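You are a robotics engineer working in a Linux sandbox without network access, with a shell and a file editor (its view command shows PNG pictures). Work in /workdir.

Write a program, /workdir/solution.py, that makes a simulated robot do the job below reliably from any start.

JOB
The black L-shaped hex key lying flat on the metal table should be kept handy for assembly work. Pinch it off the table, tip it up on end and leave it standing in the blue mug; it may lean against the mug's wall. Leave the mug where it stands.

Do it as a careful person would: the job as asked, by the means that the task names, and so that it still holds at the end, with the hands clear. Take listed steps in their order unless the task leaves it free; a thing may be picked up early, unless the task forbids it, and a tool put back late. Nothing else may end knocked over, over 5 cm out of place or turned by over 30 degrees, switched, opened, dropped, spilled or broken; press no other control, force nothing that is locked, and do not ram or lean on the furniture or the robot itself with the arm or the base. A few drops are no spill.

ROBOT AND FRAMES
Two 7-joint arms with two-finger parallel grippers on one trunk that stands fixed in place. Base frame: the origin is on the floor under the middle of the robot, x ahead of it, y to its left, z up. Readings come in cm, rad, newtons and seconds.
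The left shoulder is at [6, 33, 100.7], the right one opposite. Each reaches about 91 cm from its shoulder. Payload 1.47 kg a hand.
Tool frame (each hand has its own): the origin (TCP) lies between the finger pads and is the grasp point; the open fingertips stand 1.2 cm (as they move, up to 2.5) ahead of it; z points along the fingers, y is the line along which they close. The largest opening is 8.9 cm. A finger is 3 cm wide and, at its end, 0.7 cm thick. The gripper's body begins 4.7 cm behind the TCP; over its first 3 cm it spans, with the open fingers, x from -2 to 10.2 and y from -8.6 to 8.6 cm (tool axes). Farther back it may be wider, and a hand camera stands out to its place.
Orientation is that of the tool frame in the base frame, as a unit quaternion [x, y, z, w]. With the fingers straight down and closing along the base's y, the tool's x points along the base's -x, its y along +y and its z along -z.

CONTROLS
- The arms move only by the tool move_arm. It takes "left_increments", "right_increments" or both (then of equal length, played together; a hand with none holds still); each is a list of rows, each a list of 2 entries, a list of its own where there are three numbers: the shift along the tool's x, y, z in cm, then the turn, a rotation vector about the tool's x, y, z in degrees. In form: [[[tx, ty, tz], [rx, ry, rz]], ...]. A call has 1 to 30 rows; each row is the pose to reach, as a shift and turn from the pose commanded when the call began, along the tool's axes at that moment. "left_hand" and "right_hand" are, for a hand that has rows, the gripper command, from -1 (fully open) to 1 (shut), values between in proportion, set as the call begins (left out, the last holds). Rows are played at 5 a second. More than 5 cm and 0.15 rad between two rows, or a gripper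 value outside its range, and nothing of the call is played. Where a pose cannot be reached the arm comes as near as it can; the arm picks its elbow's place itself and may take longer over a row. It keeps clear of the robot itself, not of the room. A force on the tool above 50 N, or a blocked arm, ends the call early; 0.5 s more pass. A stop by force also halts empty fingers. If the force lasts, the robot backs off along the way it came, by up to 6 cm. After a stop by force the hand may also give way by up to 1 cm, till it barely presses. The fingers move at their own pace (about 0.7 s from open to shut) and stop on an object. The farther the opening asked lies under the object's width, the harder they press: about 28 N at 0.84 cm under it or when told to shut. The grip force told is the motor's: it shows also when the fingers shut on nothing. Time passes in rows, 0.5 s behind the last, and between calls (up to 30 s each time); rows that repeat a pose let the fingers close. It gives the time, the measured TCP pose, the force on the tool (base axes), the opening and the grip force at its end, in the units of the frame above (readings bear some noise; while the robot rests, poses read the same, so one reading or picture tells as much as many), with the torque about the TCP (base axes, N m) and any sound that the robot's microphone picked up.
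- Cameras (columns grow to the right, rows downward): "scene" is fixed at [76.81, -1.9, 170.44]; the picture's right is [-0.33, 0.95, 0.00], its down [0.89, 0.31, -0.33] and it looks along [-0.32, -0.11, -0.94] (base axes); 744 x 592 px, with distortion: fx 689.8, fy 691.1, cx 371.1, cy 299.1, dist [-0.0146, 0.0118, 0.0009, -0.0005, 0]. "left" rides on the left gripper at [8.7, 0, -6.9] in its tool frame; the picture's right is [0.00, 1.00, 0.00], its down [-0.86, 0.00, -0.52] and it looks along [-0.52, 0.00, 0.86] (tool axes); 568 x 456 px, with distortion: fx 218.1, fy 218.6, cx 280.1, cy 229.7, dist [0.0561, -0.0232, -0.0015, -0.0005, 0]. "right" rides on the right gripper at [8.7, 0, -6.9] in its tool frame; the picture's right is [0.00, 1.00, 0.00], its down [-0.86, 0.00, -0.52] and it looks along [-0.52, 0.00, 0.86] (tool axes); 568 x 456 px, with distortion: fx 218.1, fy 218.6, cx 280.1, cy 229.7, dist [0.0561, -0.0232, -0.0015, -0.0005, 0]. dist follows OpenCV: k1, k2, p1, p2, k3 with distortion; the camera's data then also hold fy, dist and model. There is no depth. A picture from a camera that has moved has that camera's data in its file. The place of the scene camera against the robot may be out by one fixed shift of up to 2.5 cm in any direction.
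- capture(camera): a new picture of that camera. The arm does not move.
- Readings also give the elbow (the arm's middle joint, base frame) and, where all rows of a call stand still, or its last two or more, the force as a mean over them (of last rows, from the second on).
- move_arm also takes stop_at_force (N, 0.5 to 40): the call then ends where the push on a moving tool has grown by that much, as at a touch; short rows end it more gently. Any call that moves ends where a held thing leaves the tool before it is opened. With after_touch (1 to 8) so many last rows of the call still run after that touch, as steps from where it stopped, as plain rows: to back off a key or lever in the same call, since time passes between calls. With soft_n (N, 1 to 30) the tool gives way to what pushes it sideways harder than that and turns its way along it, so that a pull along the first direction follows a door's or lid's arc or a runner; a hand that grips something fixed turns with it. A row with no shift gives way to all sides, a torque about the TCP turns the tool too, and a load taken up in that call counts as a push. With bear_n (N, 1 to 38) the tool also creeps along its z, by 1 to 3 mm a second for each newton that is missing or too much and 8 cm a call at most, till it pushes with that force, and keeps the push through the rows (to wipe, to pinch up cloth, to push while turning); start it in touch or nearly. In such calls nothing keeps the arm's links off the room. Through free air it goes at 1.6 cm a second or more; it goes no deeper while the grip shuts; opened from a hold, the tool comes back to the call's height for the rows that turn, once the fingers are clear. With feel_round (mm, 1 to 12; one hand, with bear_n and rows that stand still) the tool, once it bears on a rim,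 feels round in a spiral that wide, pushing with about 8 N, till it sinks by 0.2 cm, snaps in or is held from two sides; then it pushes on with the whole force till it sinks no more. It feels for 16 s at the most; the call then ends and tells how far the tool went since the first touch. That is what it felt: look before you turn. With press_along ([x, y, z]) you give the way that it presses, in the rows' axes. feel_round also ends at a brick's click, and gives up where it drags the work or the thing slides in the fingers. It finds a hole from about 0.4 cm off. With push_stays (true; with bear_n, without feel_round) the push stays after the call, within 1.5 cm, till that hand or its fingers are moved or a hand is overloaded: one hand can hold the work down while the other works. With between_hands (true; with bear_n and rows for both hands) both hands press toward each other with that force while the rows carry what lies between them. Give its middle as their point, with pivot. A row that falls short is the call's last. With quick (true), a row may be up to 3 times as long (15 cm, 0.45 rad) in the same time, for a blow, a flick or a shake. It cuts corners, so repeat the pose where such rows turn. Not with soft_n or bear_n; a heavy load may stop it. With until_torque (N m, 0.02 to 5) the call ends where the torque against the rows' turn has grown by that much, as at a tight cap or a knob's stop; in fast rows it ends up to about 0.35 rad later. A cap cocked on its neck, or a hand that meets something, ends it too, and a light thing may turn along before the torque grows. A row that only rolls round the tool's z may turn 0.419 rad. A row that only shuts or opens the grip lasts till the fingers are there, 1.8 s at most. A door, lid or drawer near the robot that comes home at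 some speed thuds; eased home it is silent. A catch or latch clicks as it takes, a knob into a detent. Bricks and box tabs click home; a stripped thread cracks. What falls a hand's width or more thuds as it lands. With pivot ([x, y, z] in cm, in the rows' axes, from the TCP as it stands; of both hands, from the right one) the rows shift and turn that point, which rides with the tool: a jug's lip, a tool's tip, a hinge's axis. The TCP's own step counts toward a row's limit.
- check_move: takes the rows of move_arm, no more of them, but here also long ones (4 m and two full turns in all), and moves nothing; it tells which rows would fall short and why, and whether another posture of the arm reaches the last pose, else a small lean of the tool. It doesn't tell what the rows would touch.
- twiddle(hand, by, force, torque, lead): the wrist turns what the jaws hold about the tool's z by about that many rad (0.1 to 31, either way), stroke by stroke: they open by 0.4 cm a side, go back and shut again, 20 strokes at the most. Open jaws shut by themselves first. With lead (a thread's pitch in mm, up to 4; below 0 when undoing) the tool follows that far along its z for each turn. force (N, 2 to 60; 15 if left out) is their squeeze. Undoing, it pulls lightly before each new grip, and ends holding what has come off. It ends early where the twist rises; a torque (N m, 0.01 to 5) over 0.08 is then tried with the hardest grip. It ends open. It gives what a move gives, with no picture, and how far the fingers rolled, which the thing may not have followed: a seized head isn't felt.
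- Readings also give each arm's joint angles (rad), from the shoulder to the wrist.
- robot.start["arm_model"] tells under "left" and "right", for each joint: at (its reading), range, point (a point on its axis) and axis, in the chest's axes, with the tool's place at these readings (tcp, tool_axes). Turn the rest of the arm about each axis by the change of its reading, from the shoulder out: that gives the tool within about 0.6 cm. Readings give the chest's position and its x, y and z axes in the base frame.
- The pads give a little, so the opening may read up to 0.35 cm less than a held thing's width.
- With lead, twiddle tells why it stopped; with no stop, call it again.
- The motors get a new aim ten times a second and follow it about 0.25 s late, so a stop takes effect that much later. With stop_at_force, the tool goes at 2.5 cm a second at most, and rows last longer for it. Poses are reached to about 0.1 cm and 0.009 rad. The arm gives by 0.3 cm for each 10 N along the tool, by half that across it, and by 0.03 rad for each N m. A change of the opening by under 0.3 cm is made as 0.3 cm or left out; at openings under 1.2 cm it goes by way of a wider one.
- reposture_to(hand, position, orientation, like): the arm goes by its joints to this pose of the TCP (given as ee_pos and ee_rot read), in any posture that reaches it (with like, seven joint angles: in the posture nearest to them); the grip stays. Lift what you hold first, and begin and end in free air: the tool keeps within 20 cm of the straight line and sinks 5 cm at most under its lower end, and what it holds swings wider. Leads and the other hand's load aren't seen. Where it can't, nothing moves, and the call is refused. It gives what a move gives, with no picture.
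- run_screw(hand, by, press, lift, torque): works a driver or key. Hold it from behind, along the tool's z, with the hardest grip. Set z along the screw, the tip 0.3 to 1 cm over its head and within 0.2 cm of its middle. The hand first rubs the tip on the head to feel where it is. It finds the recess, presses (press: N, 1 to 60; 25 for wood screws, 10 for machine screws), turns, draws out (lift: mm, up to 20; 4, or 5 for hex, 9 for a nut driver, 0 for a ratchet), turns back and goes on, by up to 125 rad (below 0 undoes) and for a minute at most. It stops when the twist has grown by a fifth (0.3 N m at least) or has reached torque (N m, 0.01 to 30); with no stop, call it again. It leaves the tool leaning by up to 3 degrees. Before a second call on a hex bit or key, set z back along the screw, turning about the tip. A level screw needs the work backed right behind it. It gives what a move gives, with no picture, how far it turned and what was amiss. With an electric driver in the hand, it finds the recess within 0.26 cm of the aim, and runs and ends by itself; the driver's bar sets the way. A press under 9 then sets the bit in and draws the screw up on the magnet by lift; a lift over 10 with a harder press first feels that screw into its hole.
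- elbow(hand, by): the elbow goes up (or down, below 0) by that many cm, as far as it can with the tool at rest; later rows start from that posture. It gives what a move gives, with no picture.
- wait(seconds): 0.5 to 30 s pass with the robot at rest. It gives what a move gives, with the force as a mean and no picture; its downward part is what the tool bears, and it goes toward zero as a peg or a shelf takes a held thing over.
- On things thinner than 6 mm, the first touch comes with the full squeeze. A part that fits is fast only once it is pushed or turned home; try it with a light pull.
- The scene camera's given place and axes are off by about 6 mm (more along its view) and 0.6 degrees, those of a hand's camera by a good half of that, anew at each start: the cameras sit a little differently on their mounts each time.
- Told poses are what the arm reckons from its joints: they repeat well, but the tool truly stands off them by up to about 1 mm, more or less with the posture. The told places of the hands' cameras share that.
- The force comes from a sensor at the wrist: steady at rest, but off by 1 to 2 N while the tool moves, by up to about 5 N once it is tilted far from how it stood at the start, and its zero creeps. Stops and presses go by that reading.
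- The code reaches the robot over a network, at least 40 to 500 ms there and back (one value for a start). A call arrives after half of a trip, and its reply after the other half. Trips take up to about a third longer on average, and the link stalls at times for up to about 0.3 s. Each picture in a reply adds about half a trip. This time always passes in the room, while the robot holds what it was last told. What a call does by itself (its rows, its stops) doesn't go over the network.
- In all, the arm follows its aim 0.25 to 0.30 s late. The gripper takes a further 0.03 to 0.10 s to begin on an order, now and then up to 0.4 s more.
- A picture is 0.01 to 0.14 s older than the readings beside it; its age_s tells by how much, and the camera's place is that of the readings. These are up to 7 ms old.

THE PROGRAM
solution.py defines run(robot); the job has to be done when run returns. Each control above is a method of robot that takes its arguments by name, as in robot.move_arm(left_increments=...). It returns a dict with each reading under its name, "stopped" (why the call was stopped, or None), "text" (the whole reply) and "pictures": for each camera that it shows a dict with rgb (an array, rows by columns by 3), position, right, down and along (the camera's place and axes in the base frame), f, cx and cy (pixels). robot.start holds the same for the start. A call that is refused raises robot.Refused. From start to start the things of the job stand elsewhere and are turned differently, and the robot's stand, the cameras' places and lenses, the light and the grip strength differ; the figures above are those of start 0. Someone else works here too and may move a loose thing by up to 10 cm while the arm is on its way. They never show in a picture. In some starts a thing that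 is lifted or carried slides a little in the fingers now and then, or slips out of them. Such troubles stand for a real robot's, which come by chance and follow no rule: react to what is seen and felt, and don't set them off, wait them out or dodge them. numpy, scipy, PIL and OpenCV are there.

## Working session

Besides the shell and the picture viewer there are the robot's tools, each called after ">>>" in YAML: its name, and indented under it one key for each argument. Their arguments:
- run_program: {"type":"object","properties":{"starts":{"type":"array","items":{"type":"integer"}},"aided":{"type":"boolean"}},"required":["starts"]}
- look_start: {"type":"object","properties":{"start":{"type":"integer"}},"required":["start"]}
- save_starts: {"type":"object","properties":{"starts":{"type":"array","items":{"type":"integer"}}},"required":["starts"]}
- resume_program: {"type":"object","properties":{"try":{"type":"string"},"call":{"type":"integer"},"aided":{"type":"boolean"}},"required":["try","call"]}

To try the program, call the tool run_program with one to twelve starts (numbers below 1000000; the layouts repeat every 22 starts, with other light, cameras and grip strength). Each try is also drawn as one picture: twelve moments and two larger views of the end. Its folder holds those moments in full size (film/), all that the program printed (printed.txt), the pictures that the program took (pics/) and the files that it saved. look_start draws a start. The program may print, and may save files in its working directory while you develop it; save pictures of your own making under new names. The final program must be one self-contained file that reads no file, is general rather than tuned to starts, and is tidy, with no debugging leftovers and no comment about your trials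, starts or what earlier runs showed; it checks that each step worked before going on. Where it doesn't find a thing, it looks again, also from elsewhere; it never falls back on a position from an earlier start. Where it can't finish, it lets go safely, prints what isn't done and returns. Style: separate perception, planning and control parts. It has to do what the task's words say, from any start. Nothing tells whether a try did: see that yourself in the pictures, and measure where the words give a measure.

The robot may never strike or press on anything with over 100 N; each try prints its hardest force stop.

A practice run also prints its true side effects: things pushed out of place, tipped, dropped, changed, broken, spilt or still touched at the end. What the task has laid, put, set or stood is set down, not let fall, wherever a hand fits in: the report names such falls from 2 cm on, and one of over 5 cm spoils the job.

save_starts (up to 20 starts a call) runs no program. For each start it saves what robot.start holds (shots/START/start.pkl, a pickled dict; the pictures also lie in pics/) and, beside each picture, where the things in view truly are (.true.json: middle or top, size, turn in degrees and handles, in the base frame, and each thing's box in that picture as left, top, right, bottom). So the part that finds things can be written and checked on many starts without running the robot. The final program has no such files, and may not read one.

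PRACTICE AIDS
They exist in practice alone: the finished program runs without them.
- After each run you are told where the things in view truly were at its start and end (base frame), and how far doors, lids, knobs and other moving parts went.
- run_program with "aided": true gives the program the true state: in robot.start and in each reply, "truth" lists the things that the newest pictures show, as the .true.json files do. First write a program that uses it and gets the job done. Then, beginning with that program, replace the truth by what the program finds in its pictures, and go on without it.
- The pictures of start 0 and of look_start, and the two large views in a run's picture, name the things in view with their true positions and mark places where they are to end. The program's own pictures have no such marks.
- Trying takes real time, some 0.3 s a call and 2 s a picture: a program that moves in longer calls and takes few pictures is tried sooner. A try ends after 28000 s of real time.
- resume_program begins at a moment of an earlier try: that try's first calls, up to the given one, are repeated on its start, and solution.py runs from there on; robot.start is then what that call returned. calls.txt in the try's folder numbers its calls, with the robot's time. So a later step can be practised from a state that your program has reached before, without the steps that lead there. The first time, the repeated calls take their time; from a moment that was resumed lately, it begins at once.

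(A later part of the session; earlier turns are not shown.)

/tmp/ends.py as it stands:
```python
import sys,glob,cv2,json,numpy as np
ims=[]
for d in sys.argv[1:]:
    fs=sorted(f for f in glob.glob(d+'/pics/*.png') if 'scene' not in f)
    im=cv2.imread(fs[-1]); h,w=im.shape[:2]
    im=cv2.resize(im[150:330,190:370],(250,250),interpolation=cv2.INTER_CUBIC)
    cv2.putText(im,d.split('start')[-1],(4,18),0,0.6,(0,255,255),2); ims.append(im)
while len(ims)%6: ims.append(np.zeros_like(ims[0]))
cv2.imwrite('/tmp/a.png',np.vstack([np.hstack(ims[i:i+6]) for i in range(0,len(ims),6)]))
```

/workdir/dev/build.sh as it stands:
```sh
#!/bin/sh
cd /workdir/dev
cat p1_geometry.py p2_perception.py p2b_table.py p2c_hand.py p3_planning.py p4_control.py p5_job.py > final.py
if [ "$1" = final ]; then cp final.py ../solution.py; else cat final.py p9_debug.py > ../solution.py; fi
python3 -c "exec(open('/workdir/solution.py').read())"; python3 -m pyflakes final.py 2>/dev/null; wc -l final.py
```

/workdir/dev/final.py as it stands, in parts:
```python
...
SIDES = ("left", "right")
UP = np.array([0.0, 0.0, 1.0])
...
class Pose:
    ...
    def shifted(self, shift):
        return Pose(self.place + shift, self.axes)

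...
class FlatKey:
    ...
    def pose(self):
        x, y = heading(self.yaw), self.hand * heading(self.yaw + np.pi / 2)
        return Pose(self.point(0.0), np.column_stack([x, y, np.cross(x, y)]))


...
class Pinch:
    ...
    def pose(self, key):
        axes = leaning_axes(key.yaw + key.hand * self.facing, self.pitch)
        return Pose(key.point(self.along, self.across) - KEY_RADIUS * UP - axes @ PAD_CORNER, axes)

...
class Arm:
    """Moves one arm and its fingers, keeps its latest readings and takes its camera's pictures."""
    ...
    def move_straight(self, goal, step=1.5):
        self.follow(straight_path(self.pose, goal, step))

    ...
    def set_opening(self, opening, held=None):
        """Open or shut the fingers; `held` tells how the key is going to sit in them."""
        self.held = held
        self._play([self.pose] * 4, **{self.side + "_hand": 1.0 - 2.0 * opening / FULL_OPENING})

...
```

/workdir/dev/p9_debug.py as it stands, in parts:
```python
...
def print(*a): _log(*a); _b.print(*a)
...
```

View /tmp/a.png

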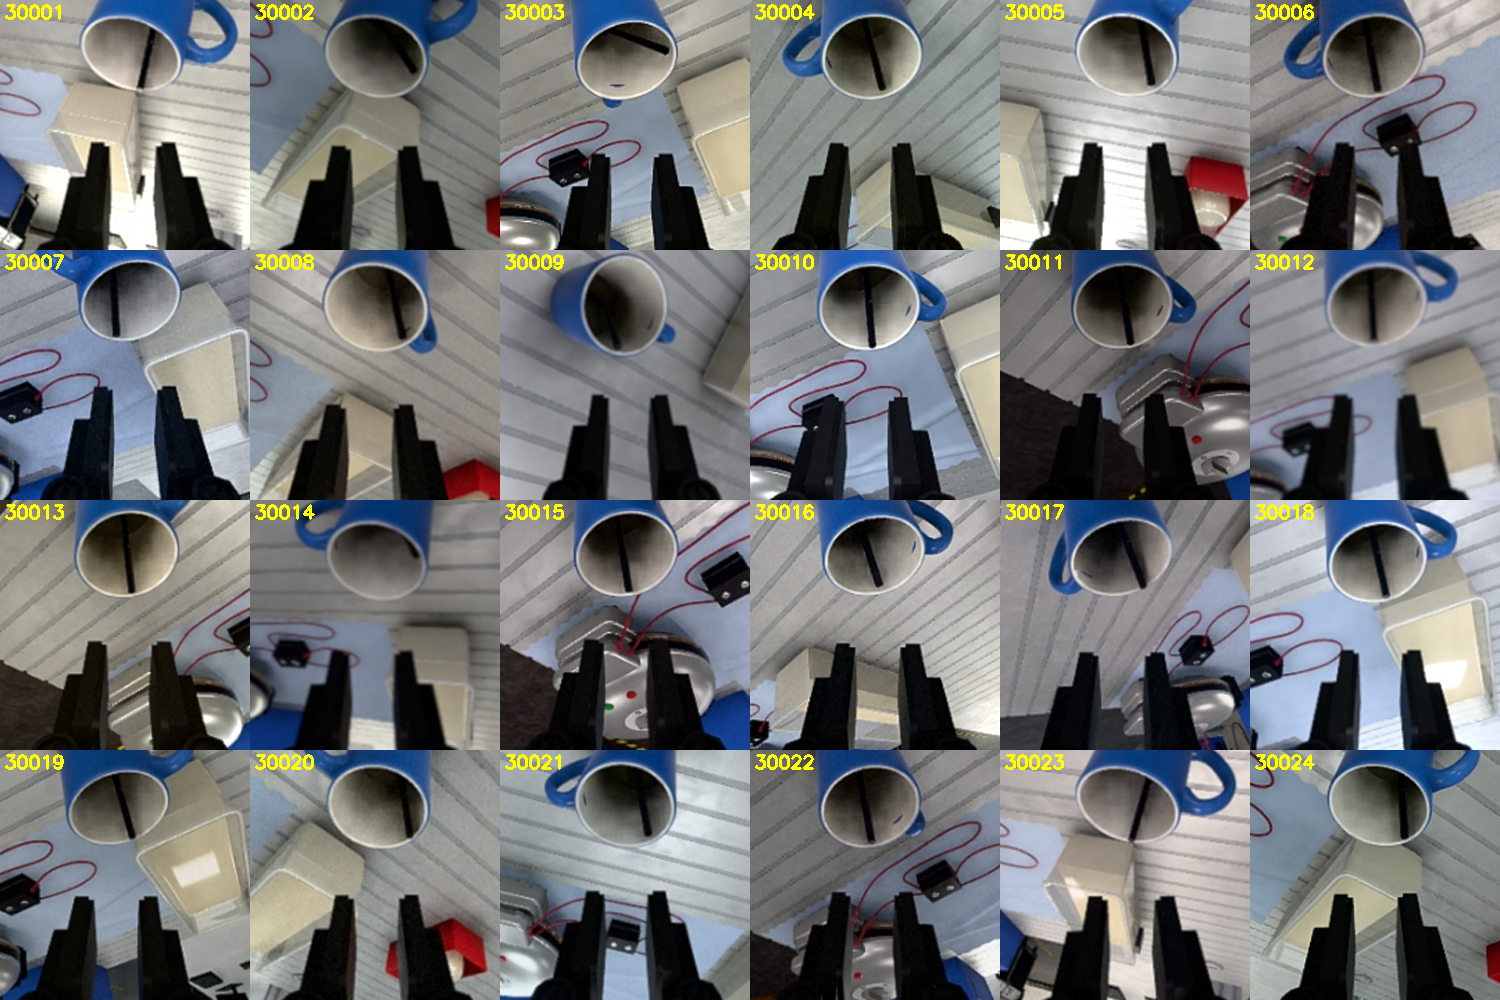

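View /workdir/runs/019_start30009/film.png

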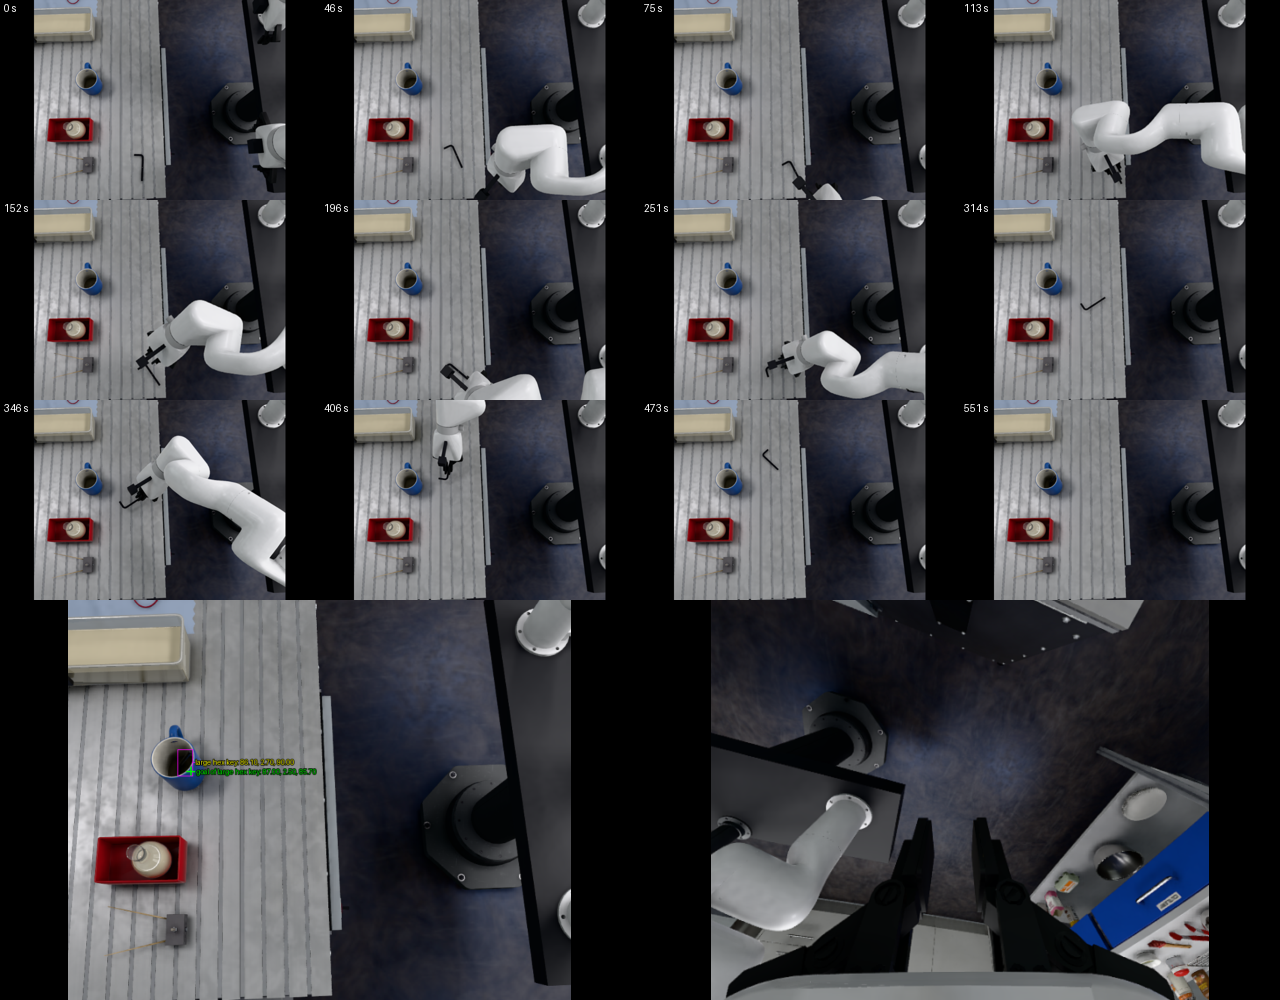

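```bash
cd /workdir; for d in 019_start30003 019_start30009 020_start30014 017_start2019 017_start2014 015_start125; do echo $d; tail -9 runs/$d/calls.txt | tr '\n' ';' | cut -c1-260; echo; done
cat > dev/rel.py <<'E'

def _key(r):
    return [(x['centre'],x['yaw'],x['tilt'],x['foot_top_z']) for x in r.get('truth') or [] if 'hex' in x['name']]
def run(robot):
    side=min(SIDES,key=lambda s: robot.start[s+'_grip_width']); arm=Arm(robot,side)
    print(side,arm.opening,arm.pose.place,np.round(arm.pose.axes[:,2],2),_key(robot.start))
    for what,v in STEPS:
        if what=='open': arm.set_opening(v)
        if what=='up': arm.move_straight(arm.pose.shifted(v*UP),0.4)
        if what=='slowup': arm.move_straight(arm.pose.shifted(v*UP),0.15)
        print(what,v,arm.opening,_key(arm.readings))
E
(cat dev/final.py dev/rel.py; echo "STEPS=[('open',1.7),('up',3.5)]") > solution.py
```

```text
019_start30003
48 107.7 s capture;49 109.4 s move_arm;50 113.4 s move_arm;51 117.4 s move_arm;52 119.0 s move_arm;53 121.4 s move_arm;54 123.6 s move_arm;55 123.6 s capture;56 126.5 s reposture_to;

019_start30009
245 530.1 s capture;246 534.5 s move_arm;247 534.6 s capture;248 538.2 s move_arm;249 541.5 s move_arm;250 541.5 s capture;251 545.5 s move_arm;252 549.1 s move_arm;253 550.5 s reposture_to;

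020_start30014
38 87.9 s capture;39 89.7 s move_arm;40 93.9 s move_arm;41 98.7 s move_arm;42 100.5 s move_arm;43 103.1 s move_arm;44 105.1 s move_arm;45 105.4 s capture;46 109.6 s reposture_to;

017_start2019
113 250.1 s capture;114 252.1 s move_arm;115 256.2 s move_arm;116 260.9 s move_arm;117 262.6 s move_arm;118 265.1 s move_arm;119 267.3 s move_arm;120 267.5 s capture;121 270.7 s reposture_to;

017_start2014
28 62.1 s move_arm;29 63.7 s move_arm;30 66.1 s move_arm;31 68.3 s move_arm;32 68.4 s capture;33 72.5 s move_arm;34 75.9 s move_arm;35 79.3 s move_arm;36 80.4 s reposture_to;

015_start125
48 103.7 s move_arm;49 104.9 s move_arm;50 106.5 s move_arm;51 108.9 s move_arm;52 111.0 s move_arm;53 111.1 s capture;54 116.2 s move_arm;55 120.9 s move_arm;56 122.2 s reposture_to;
```

>>> resume_program:
  try: "019_start30002"
  call: 59
  aided: true

```text
start 30002: the program ran to its end; ended at 166 s after 2 calls; force stops 0; side effects: none; picture: runs/021_start30002/film.png
truly, at the start (base frame, cm): large hex key middle [78.9, -8.7, 85.3], turned -136.0 degrees; mug top [76.9, -28.8, 85.7], turned 149.0 degrees; mug middle [75.4, -27.9, 89.7], turned 149.0 degrees
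truly, at the end (base frame, cm): large hex key middle [76.2, -28.6, 89.7], turned -66.0 degrees; mug top [76.9, -28.8, 85.7], turned 149.0 degrees; mug middle [75.4, -27.9, 89.7], turned 149.0 degrees; front pull cord middle [88.7, -47.6, 86.1]; lid pull block middle [93.5, -46.2, 86.8], turned -90.0 degrees; batter tub middle [100.8, -21.4, 89.5], turned -90.0 degrees; rear pull cord middle [95.4, -46.0, 86.2]; paper towel middle [105.4, -41.9, 85.1], its own corners [[86.0, -28.4, 85.2], [86.0, -55.4, 85.1], [124.9, -55.3, 85.0], [124.6, -28.4, 85.4]], 100% lying open; round flask middle [88.0, 9.5, 91.8], turned -90.0 degrees; small bin middle [90.0, 9.5, 87.8], turned -91.0 degrees; waffle iron lid middle [99.5, -64.6, 92.5], turned to -0.0 degrees (shut 0.0, open 100.0); browning dial middle [100.5, -64.6, 95.4], turned to 0.0 degrees (shut 0.0, open 240.0); waffle iron middle [99.9, -64.6, 87.7], turned -90.0 degrees
truly, parts that move: control cabinet door turns from 0 (shut) to 115 (open) degrees: 0 at the start, 0 to 0 on the way, 0 at the end; browning dial turns from 0 (shut) to 240 (open) degrees: 0 at the start, 0 to 0 on the way, 0 at the end; waffle iron lid turns from 0 (shut) to 100 (open) degrees: -0 at the start, -0 to -0 on the way, -0 at the end
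right 0.73 [ 76.15 -29.09  94.92] [ 0.31  0.43 -0.85] [([78.0, -28.7, 90.4], -150.0, 77, [85.6, 95.3])]
open 1.7 1.69 [([76.2, -28.6, 89.7], -66.0, 124, [85.5, 93.8])]
up 3.5 1.69 [([76.2, -28.6, 89.7], -66.0, 124, [85.5, 93.8])]
```

```bash
cd /workdir; (cat dev/final.py dev/rel.py; echo "STEPS=[('open',1.25),('open',1.7),('up',3.5)]") > solution.py
```

```text
(no output)
```

>>> resume_program:
  try: "019_start30002"
  call: 59
  aided: true

```text
start 30002: the program ran to its end; ended at 168 s after 3 calls; force stops 0; side effects: none; picture: runs/022_start30002/film.png
truly, at the start (base frame, cm): large hex key middle [78.9, -8.7, 85.3], turned -136.0 degrees; mug top [76.9, -28.8, 85.7], turned 149.0 degrees; mug middle [75.4, -27.9, 89.7], turned 149.0 degrees
truly, at the end (base frame, cm): large hex key middle [76.1, -28.3, 90.2], turned -74.0 degrees; mug middle [75.4, -27.9, 89.7], turned 149.0 degrees; front pull cord middle [88.7, -47.6, 86.1]; lid pull block middle [93.5, -46.2, 86.8], turned -90.0 degrees; batter tub middle [100.8, -21.4, 89.5], turned -90.0 degrees; rear pull cord middle [95.4, -46.0, 86.2]; paper towel middle [105.4, -41.9, 85.1], its own corners [[86.0, -28.4, 85.2], [86.0, -55.4, 85.1], [124.9, -55.3, 85.0], [124.6, -28.4, 85.4]], 100% lying open; round flask middle [88.0, 9.5, 91.8], turned -90.0 degrees; small bin middle [90.0, 9.5, 87.8], turned -91.0 degrees
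right 0.73 [ 76.15 -29.09  94.92] [ 0.31  0.43 -0.85] [([78.0, -28.7, 90.4], -150.0, 77, [85.6, 95.3])]
open 1.25 1.2 [([76.0, -28.3, 90.2], -75.0, 110, [85.4, 95.0])]
open 1.7 1.69 [([76.0, -28.2, 90.2], -74.0, 111, [85.4, 95.0])]
up 3.5 1.69 [([76.1, -28.3, 90.2], -74.0, 109, [85.4, 95.0])]
```

>>> resume_program:
  try: "019_start30003"
  call: 51
  aided: true

```text
start 30003: the program ran to its end; ended at 123 s after 3 calls; force stops 0; side effects: none; picture: runs/023_start30003/film.png
truly, at the start (base frame, cm): large hex key middle [76.7, 17.6, 85.3], turned 151.0 degrees; mug top [77.1, -24.3, 85.7], turned -32.0 degrees
truly, at the end (base frame, cm): large hex key middle [76.5, -24.1, 89.7], turned -61.0 degrees; mug top [77.1, -24.3, 85.7], turned -32.0 degrees; mug middle [78.6, -25.3, 89.7], turned -32.0 degrees; front pull cord middle [93.7, -42.6, 86.1]; lid pull block middle [98.5, -41.2, 86.8], turned -90.0 degrees; rear pull cord middle [100.4, -41.0, 86.2]; batter tub middle [105.8, -16.4, 89.5], turned -90.0 degrees; round flask middle [96.8, 8.0, 91.8], turned -90.0 degrees; paper towel middle [110.4, -36.9, 85.1], its own corners [[91.0, -23.4, 85.2], [91.0, -50.4, 85.1], [129.9, -50.3, 85.0], [129.6, -23.4, 85.4]], 100% lying open; small bin middle [98.8, 8.0, 87.8], turned -91.0 degrees
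truly, parts that move: cabinet latch turns from 0 (shut) to 90 (open) degrees: -0 at the start, -0 to -0 on the way, -0 at the end; control cabinet door turns from 0 (shut) to 115 (open) degrees: 0 at the start, 0 to 0 on the way, 0 at the end
right 0.61 [ 76.88 -23.68  95.39] [ 0.45 -0.26 -0.85] [([78.0, -25.7, 90.6], 128.0, 77, [85.6, 95.6])]
open 1.25 1.19 [([76.5, -24.1, 89.7], -61.0, 123, [85.5, 93.9])]
open 1.7 1.69 [([76.5, -24.1, 89.7], -61.0, 123, [85.5, 93.9])]
up 3.5 1.69 [([76.5, -24.1, 89.7], -61.0, 123, [85.5, 93.9])]
```

>>> resume_program:
  try: "020_start30014"
  call: 41
  aided: true

```text
start 30014: the program ran to its end; ended at 105 s after 3 calls; force stops 0; side effects: none; picture: runs/024_start30014/film.png
truly, at the start (base frame, cm): large hex key middle [71.4, 12.9, 85.3], turned -50.0 degrees; mug top [62.3, -14.3, 85.7], turned -106.0 degrees; mug middle [61.8, -16.0, 89.7], turned -106.0 degrees
truly, at the end (base frame, cm): large hex key middle [62.1, -14.3, 89.6], turned -45.0 degrees; mug top [62.3, -14.3, 85.7], turned -106.0 degrees; mug middle [61.8, -16.0, 89.7], turned -106.0 degrees; front pull cord middle [83.7, -37.6, 86.1]; batter tub middle [95.8, -11.4, 89.5], turned -90.0 degrees; lid pull block middle [88.5, -36.2, 86.8], turned -90.0 degrees; rear pull cord middle [90.4, -36.0, 86.2]; paper towel middle [100.4, -31.9, 85.1], its own corners [[81.0, -18.4, 85.2], [81.0, -45.4, 85.1], [119.9, -45.3, 85.0], [119.6, -18.4, 85.4]], 100% lying open
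truly, parts that move: cabinet latch turns from 0 (shut) to 90 (open) degrees: -0 at the start, -0 to -0 on the way, -0 at the end
left 0.68 [ 61.72 -13.96  95.2 ] [ 0.54 -0.02 -0.84] [([63.3, -15.3, 90.5], 148.0, 78, [85.6, 95.4])]
open 1.25 1.2 [([62.1, -14.3, 89.6], -45.0, 126, [85.6, 93.6])]
open 1.7 1.68 [([62.1, -14.3, 89.6], -45.0, 126, [85.6, 93.6])]
up 3.5 1.68 [([62.1, -14.3, 89.6], -45.0, 126, [85.6, 93.6])]
```

>>> resume_program:
  try: "017_start2019"
  call: 116
  aided: true

```text
start 2019: the program ran to its end; ended at 266 s after 3 calls; force stops 0; side effects: none; picture: runs/025_start2019/film.png
truly, at the start (base frame, cm): large hex key middle [76.7, 17.6, 85.3], turned 151.0 degrees; mug top [77.1, -24.3, 85.7], turned -32.0 degrees
truly, at the end (base frame, cm): large hex key middle [79.8, -0.7, 85.3], turned 42.0 degrees; mug top [77.1, -24.3, 85.7], turned -32.0 degrees; mug middle [78.6, -25.3, 89.7], turned -32.0 degrees; front pull cord middle [93.7, -42.6, 86.1]; lid pull block middle [98.5, -41.2, 86.8], turned -90.0 degrees; rear pull cord middle [100.4, -41.0, 86.2]; batter tub middle [105.8, -16.4, 89.5], turned -90.0 degrees; paper towel middle [110.4, -36.9, 85.1], its own corners [[91.0, -23.4, 85.2], [91.0, -50.4, 85.1], [129.9, -50.3, 85.0], [129.6, -23.4, 85.4]], 100% lying open; round flask middle [96.8, 8.0, 91.8], turned -90.0 degrees; small bin middle [98.8, 8.0, 87.8], turned -91.0 degrees
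truly, parts that move: cabinet latch turns from 0 (shut) to 90 (open) degrees: -0 at the start, -0 to -0 on the way, -0 at the end; control cabinet door turns from 0 (shut) to 115 (open) degrees: 0 at the start, 0 to 0 on the way, 0 at the end
right 0.0 [ 76.57 -24.27  94.18] [ 0.39 -0.38 -0.84] [([79.8, -0.7, 85.3], 42.0, 180, [85.0, 85.6])]
open 1.25 1.2 [([79.8, -0.7, 85.3], 42.0, 180, [85.0, 85.6])]
open 1.7 1.68 [([79.8, -0.7, 85.3], 42.0, 180, [85.0, 85.6])]
up 3.5 1.68 [([79.8, -0.7, 85.3], 42.0, 180, [85.0, 85.6])]
```

>>> resume_program:
  try: "017_start2014"
  call: 28
  aided: true

```text
start 2014: the program ran to its end; ended at 68 s after 3 calls; force stops 0; side effects: none; picture: runs/026_start2014/film.png
truly, at the start (base frame, cm): large hex key middle [75.3, -5.1, 85.3], turned -86.0 degrees; mug top [73.3, -20.0, 85.7], turned -85.0 degrees; mug middle [73.4, -21.8, 89.7], turned -85.0 degrees
truly, at the end (base frame, cm): large hex key middle [72.8, -19.6, 89.9], turned -49.0 degrees; mug middle [73.4, -21.8, 89.7], turned -85.0 degrees; batter tub middle [100.8, -16.4, 89.5], turned -90.0 degrees; front pull cord middle [88.7, -42.6, 86.1]; lid pull block middle [93.5, -41.2, 86.8], turned -90.0 degrees; rear pull cord middle [95.4, -41.0, 86.2]; round flask middle [91.8, 9.0, 91.8], turned -90.0 degrees; small bin middle [93.8, 9.0, 87.8], turned -91.0 degrees; paper towel middle [105.4, -36.9, 85.1], its own corners [[86.0, -23.4, 85.2], [86.0, -50.4, 85.1], [124.9, -50.3, 85.0], [124.6, -23.4, 85.4]], 100% lying open
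left 0.67 [ 72.94 -19.53  94.94] [ 0.66 -0.27 -0.71] [([74.2, -21.3, 90.5], 118.0, 82, [85.7, 95.4])]
open 1.25 1.18 [([72.8, -19.6, 89.9], -49.0, 118, [85.6, 94.3])]
open 1.7 1.66 [([72.8, -19.6, 89.9], -49.0, 118, [85.6, 94.3])]
up 3.5 1.66 [([72.8, -19.6, 89.9], -49.0, 118, [85.6, 94.3])]
```

```bash
cd /workdir/dev; ./build.sh final; cmp ../solution.py final_24.py && echo identical
```

```text
1438 final.py
identical
```

>>> run_program:
  starts: [500101,500102,500103,500104,500105,500106,500107,500108,500109,500110,500111,500112]
  aided: false

```text
start 500101: the program ran to its end; ended at 81 s after 34 calls; force stops 0; side effects: none; picture: runs/027_start500101/film.png
truly, at the start (base frame, cm): large hex key middle [73.3, 19.4, 85.3], turned -74.0 degrees; mug top [68.7, 4.8, 85.7], turned 146.0 degrees; mug middle [67.2, 5.8, 89.7], turned 146.0 degrees
truly, at the end (base frame, cm): large hex key middle [69.9, 5.0, 90.4], turned -146.0 degrees; mug top [68.7, 4.8, 85.7], turned 146.0 degrees
truly, parts that move: cabinet latch turns from 0 (shut) to 90 (open) degrees: -0 at the start, -0 to -0 on the way, -0 at the end; control cabinet door turns from 0 (shut) to 115 (open) degrees: 0 at the start, 0 to 0 on the way, 0 at the end
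The hex key stands in the mug.

start 500102: the program ran to its end; ended at 143 s after 64 calls; force stops 0; side effects: none; picture: runs/027_start500102/film.png
truly, at the start (base frame, cm): large hex key middle [65.3, -16.1, 85.3], turned 71.0 degrees; mug top [74.3, -31.3, 85.7], turned -101.0 degrees; mug middle [73.9, -33.1, 89.7], turned -101.0 degrees
truly, at the end (base frame, cm): large hex key middle [74.4, -31.4, 90.4], turned 172.0 degrees; mug top [74.3, -31.3, 85.7], turned -101.0 degrees
truly, parts that move: browning dial turns from 0 (shut) to 240 (open) degrees: 0 at the start, 0 to 0 on the way, 0 at the end; waffle iron lid turns from 0 (shut) to 100 (open) degrees: -0 at the start, -0 to -0 on the way, -0 at the end
Setback: the key is not under the fingers.
The hex key stands in the mug.

start 500103: the program ran to its end; ended at 83 s after 35 calls; force stops 0; side effects: none; picture: runs/027_start500103/film.png
truly, at the start (base frame, cm): large hex key middle [66.6, 2.8, 85.3], turned 43.0 degrees; mug top [77.7, -20.5, 85.7], turned -143.0 degrees; mug middle [76.3, -21.6, 89.7], turned -143.0 degrees
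truly, at the end (base frame, cm): large hex key middle [78.6, -21.1, 90.4], turned 178.0 degrees; mug top [77.7, -20.5, 85.7], turned -143.0 degrees
truly, parts that move: control cabinet door turns from 0 (shut) to 115 (open) degrees: 0 at the start, 0 to 0 on the way, 0 at the end
The hex key stands in the mug.

start 500104: the program ran to its end; ended at 88 s after 32 calls; force stops 0; side effects: none; picture: runs/027_start500104/film.png
truly, at the start (base frame, cm): large hex key middle [71.3, 0.8, 85.3], turned -32.0 degrees; mug top [61.6, -28.6, 85.7], turned 76.0 degrees; mug middle [62.0, -26.9, 89.7], turned 76.0 degrees
truly, at the end (base frame, cm): large hex key middle [61.2, -28.1, 90.4], turned -94.0 degrees; mug top [61.6, -28.6, 85.7], turned 76.0 degrees; mug middle [62.0, -26.9, 89.7], turned 76.0 degrees
truly, parts that move: control cabinet door turns from 0 (shut) to 115 (open) degrees: 0 at the start, 0 to 0 on the way, 0 at the end
The hex key stands in the mug.

start 500105: the program ran to its end; ended at 275 s after 131 calls; force stops 0; side effects: none; picture: runs/027_start500105/film.png
truly, at the start (base frame, cm): large hex key middle [69.6, 34.1, 85.3], turned -94.0 degrees; mug top [87.0, 2.5, 85.7], turned -84.0 degrees
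truly, at the end (base frame, cm): large hex key middle [87.8, 1.8, 90.3], turned 154.0 degrees; mug top [87.0, 2.5, 85.7], turned -84.0 degrees
truly, parts that move: cabinet latch turns from 0 (shut) to 90 (open) degrees: -0 at the start, -0 to -0 on the way, -0 at the end; near organiser front clip turns from 0 (shut) to 75 (open) degrees: 0 at the start, 0 to 0 on the way, 0 at the end; near organiser lid turns from 0 (shut) to 105 (open) degrees: -0 at the start, -0 to -0 on the way, -0 at the end
Setback: the key is not in the fingers.
Setback: the key is not in the fingers.
Setback: the key is not in the fingers.
Setback: the key is not in the fingers.
The hex key stands in the mug.

start 500106: the program ran to its end; ended at 138 s after 65 calls; force stops 0; side effects: none; picture: runs/027_start500106/film.png
truly, at the start (base frame, cm): large hex key middle [66.7, -8.8, 85.3], turned 48.0 degrees; mug top [70.5, -26.4, 85.7], turned 48.0 degrees; mug middle [71.7, -25.1, 89.7], turned 48.0 degrees
truly, at the end (base frame, cm): large hex key middle [71.0, -27.6, 90.3], turned 140.0 degrees; mug top [70.5, -26.4, 85.7], turned 48.0 degrees
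truly, parts that move: browning dial turns from 0 (shut) to 240 (open) degrees: 0 at the start, 0 to 0 on the way, 0 at the end; waffle iron lid turns from 0 (shut) to 100 (open) degrees: -0 at the start, -0 to -0 on the way, -0 at the end
Setback: the key is not under the fingers.
The hex key stands in the mug.

start 500107: the program ran to its end; ended at 342 s after 164 calls; force stops 0; side effects: none; picture: runs/027_start500107/film.png
truly, at the start (base frame, cm): large hex key middle [67.7, -14.6, 85.3], turned 77.0 degrees; mug top [68.4, -50.1, 85.7], turned 24.0 degrees
truly, at the end (base frame, cm): large hex key middle [69.3, -50.7, 90.3], turned 120.0 degrees; mug top [68.4, -50.1, 85.7], turned 24.0 degrees; mug middle [70.0, -49.4, 89.7], turned 24.0 degrees
truly, parts that move: waffle iron lid turns from 0 (shut) to 100 (open) degrees: -0 at the start, -0 to -0 on the way, -0 at the end; browning dial turns from 0 (shut) to 240 (open) degrees: 0 at the start, 0 to 0 on the way, 0 at the end
Setback: the key is not in the fingers.
Setback: the key is not in the fingers.
Setback: the key is not in the fingers.
Setback: the key is not in the fingers.
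Setback: the key is not in the fingers.
The hex key stands in the mug.

start 500108: the program ran to its end; ended at 132 s after 58 calls; force stops 0; side effects: none; picture: runs/027_start500108/film.png
truly, at the start (base frame, cm): large hex key middle [72.2, -1.7, 85.3], turned 158.0 degrees; mug top [73.4, -20.6, 85.7], turned 70.0 degrees; mug middle [74.0, -18.9, 89.7], turned 70.0 degrees
truly, at the end (base frame, cm): large hex key middle [74.1, -20.3, 90.4], turned -174.0 degrees; mug top [73.4, -20.6, 85.7], turned 70.0 degrees
truly, parts that move: control cabinet door turns from 0 (shut) to 115 (open) degrees: 0 at the start, 0 to 0 on the way, 0 at the end; cabinet latch turns from 0 (shut) to 90 (open) degrees: -0 at the start, -0 to -0 on the way, -0 at the end
Setback: the key is not in the fingers.
The hex key stands in the mug.

start 500109: the program ran to its end; ended at 179 s after 75 calls; force stops 0; side effects: none; picture: runs/027_start500109/film.png
truly, at the start (base frame, cm): large hex key middle [62.8, 15.3, 85.3], turned -138.0 degrees; mug top [60.9, -42.9, 85.7], turned 93.0 degrees; mug middle [60.8, -41.1, 89.7], turned 93.0 degrees
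truly, at the end (base frame, cm): large hex key middle [61.4, -44.2, 90.4], turned 141.0 degrees; mug top [60.9, -42.9, 85.7], turned 93.0 degrees; mug middle [60.8, -41.1, 89.7], turned 93.0 degrees
truly, parts that move: cabinet latch turns from 0 (shut) to 90 (open) degrees: -0 at the start, -0 to -0 on the way, -0 at the end; control cabinet door turns from 0 (shut) to 115 (open) degrees: 0 at the start, 0 to 0 on the way, 0 at the end; waffle iron lid turns from 0 (shut) to 100 (open) degrees: -0 at the start, -0 to -0 on the way, -0 at the end; browning dial turns from 0 (shut) to 240 (open) degrees: 0 at the start, 0 to 0 on the way, 0 at the end
Setback: the right arm fell short.
Setback: the key is not under the fingers.
The hex key stands in the mug.

start 500110: the program ran to its end; ended at 128 s after 54 calls; force stops 0; side effects: none; picture: runs/027_start500110/film.png
truly, at the start (base frame, cm): large hex key middle [71.4, 12.9, 85.3], turned -50.0 degrees; mug top [62.3, -14.3, 85.7], turned -106.0 degrees; mug middle [61.8, -16.0, 89.7], turned -106.0 degrees
truly, at the end (base frame, cm): large hex key middle [63.3, -15.1, 90.3], turned 172.0 degrees; mug top [62.3, -14.3, 85.7], turned -106.0 degrees
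truly, parts that move: cabinet latch turns from 0 (shut) to 90 (open) degrees: -0 at the start, -0 to -0 on the way, -0 at the end; control cabinet door turns from 0 (shut) to 115 (open) degrees: 0 at the start, 0 to 0 on the way, 0 at the end
Setback: the key is not in the fingers.
The hex key stands in the mug.

start 500111: the program ran to its end; ended at 69 s after 33 calls; force stops 0; side effects: none; picture: runs/027_start500111/film.png
truly, at the start (base frame, cm): large hex key middle [61.3, -8.3, 85.3], turned 34.0 degrees; mug top [72.4, -41.1, 85.7], turned 123.0 degrees; mug middle [71.4, -39.6, 89.7], turned 123.0 degrees
truly, at the end (base frame, cm): large hex key middle [73.2, -40.5, 90.2], turned -172.0 degrees; mug top [72.4, -41.1, 85.7], turned 123.0 degrees
truly, parts that move: waffle iron lid turns from 0 (shut) to 100 (open) degrees: -0 at the start, -0 to -0 on the way, -0 at the end; browning dial turns from 0 (shut) to 240 (open) degrees: 0 at the start, 0 to 0 on the way, 0 at the end
The hex key stands in the mug.

start 500112: the program ran to its end; ended at 67 s after 33 calls; force stops 0; side effects: none; picture: runs/027_start500112/film.png
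truly, at the start (base frame, cm): large hex key middle [77.2, 29.0, 85.3], turned 58.0 degrees; mug top [76.7, 10.9, 85.7], turned 37.0 degrees
truly, at the end (base frame, cm): large hex key middle [77.6, 10.9, 90.3], turned 158.0 degrees; mug top [76.7, 10.9, 85.7], turned 37.0 degrees
truly, parts that move: cabinet latch turns from 0 (shut) to 90 (open) degrees: -0 at the start, -0 to -0 on the way, -0 at the end; near organiser lid turns from 0 (shut) to 105 (open) degrees: -0 at the start, -0 to -0 on the way, -0 at the end
The hex key stands in the mug.
```

```bash
cd /workdir; python3 /tmp/ends.py runs/027_*; python3 - <<'E'
import glob,collections
for name,pats in (('this file',['019','020','027']),('previous file',['014','015','016','017'])):
    c=collections.Counter(); n=collections.Counter(); k=0
    for p in pats:
        for d in glob.glob(f'/workdir/runs/{p}_*'):
            k+=1
            L=[l.strip() for l in open(d+'/printed.txt') if l.strip()]
            c.update(L); n.update(set(L))
    print(name,k); [print('  ',c[l],'times in',n[l],'tries:',l) for l in c]
E
cmp solution.py runs/027_start500112/solution.py && cmp solution.py runs/019_start30001/solution.py && echo same; head -50 runs/027_start500109/calls.txt | tr '\n' ';'; ls runs/027_start500109/pics | grep png | tr '\n' ' '
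```

```text
this file 36
   14 times in 14 tries: Setback: the key is not under the fingers.
   36 times in 36 tries: The hex key stands in the mug.
   26 times in 8 tries: Setback: the key is not in the fingers.
   1 times in 1 tries: Setback: the right arm fell short.
previous file 46
   46 times in 46 tries: The hex key stands in the mug.
   16 times in 16 tries: Setback: the key is not under the fingers.
   27 times in 12 tries: Setback: the key is not in the fingers.
same
1 2.6 s reposture_to;2 4.8 s move_arm;3 9.4 s move_arm;4 10.7 s move_arm;5 11.9 s move_arm;6 13.4 s move_arm;7 18.8 s reposture_to;8 21.0 s move_arm;9 21.2 s capture;10 26.1 s move_arm;11 29.1 s move_arm;12 29.3 s capture;13 30.1 s capture;14 33.4 s move_arm;15 38.1 s move_arm;16 39.7 s move_arm;17 39.9 s capture;18 44.1 s move_arm;19 47.6 s move_arm;20 48.8 s reposture_to;21 50.4 s move_arm;22 51.9 s move_arm;23 52.1 s capture;24 57.3 s move_arm;25 60.5 s move_arm;26 60.8 s capture;27 61.6 s capture;28 64.8 s move_arm;29 69.6 s move_arm;30 71.1 s move_arm;31 71.4 s capture;32 73.0 s move_arm;33 74.4 s move_arm;34 76.8 s move_arm;35 78.7 s move_arm;36 80.7 s move_arm;37 80.9 s capture;38 86.9 s move_arm;39 90.6 s move_arm;40 94.2 s move_arm;41 96.2 s move_arm;42 98.7 s move_arm;43 100.5 s move_arm;44 103.2 s move_arm;45 109.1 s move_arm;46 113.2 s move_arm;47 116.7 s reposture_to;48 121.2 s move_arm;49 124.8 s move_arm;50 125.0 s capture;000_left.png 000_right.png 000_scene.png 011_scene.png 015_left.png 016_scene.png 021_left.png 029_scene.png 033_left.png 034_scene.png 039_left.png 046_scene.png 065_right.png 066_scene.png 071_right.png 078_right.png 079_scene.png 082_right.png 085_right.png 093_right.png 
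```

View /tmp/a.png

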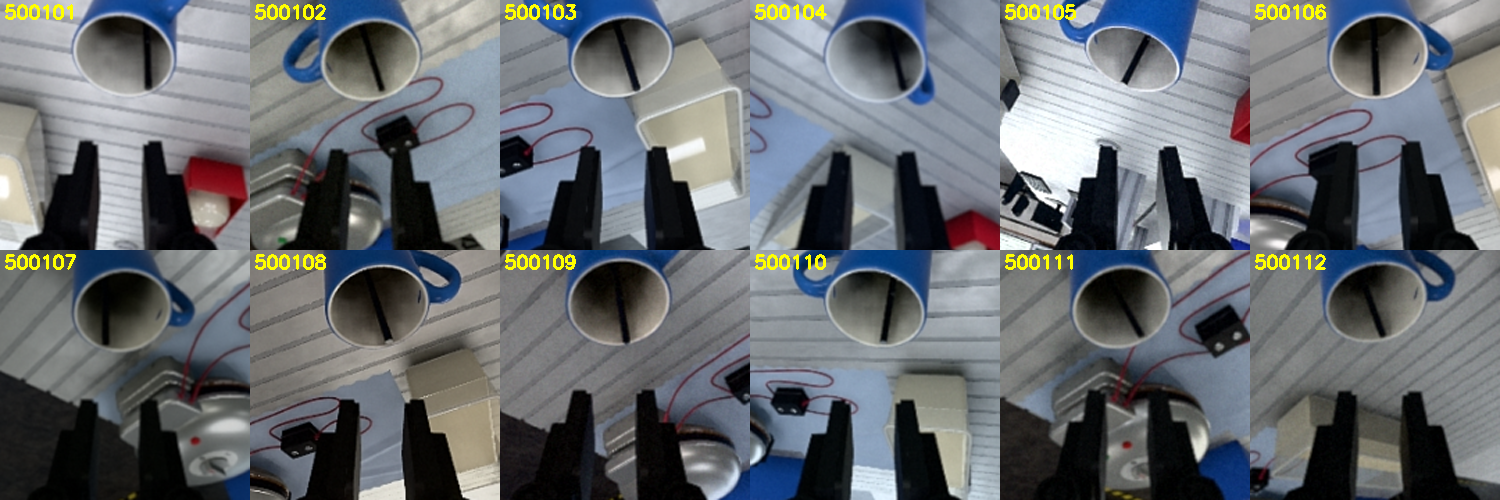

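View /workdir/runs/027_start500109/film.png

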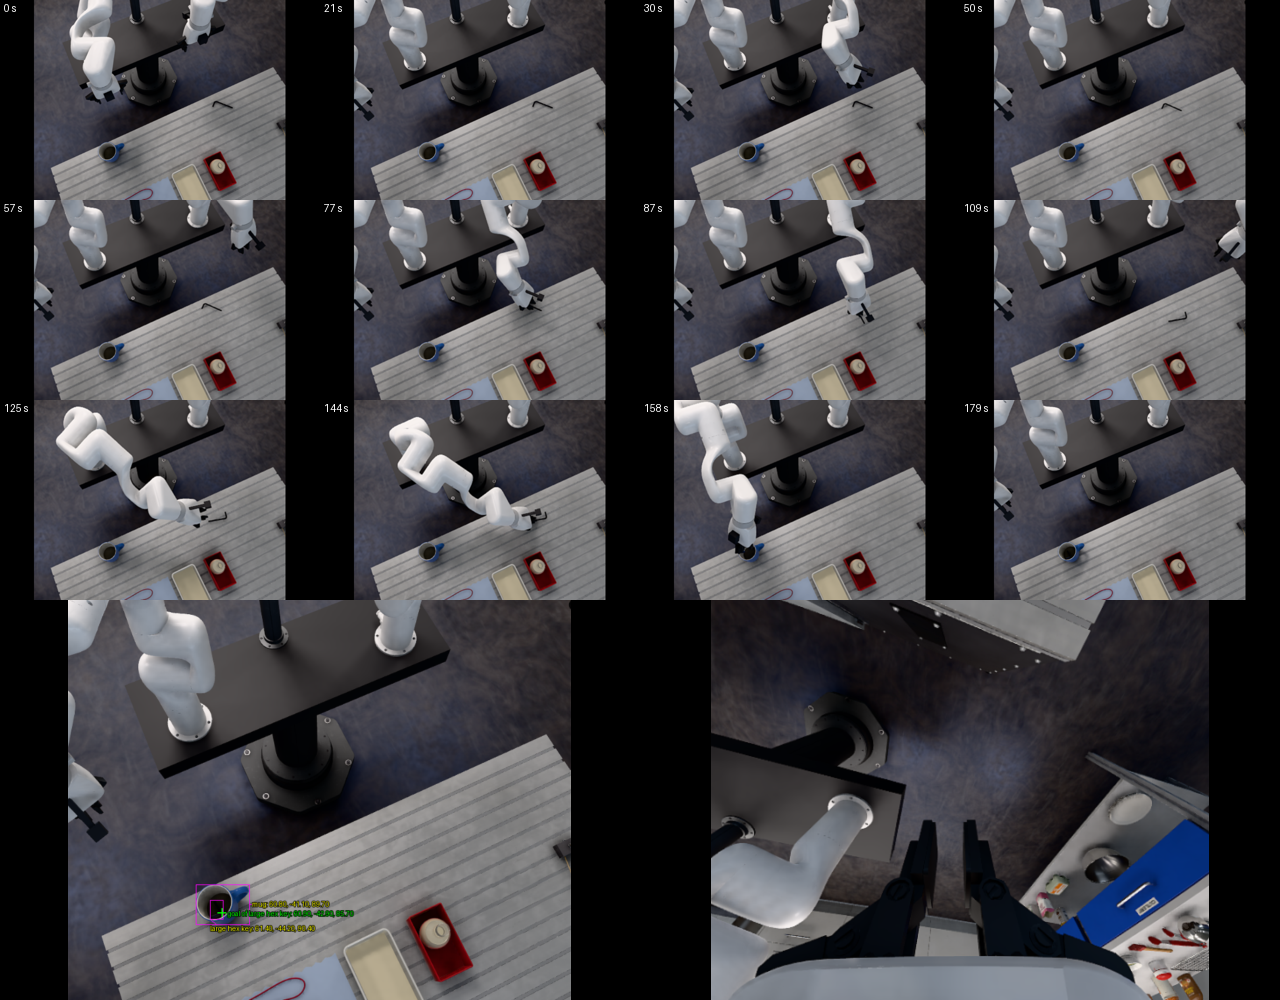

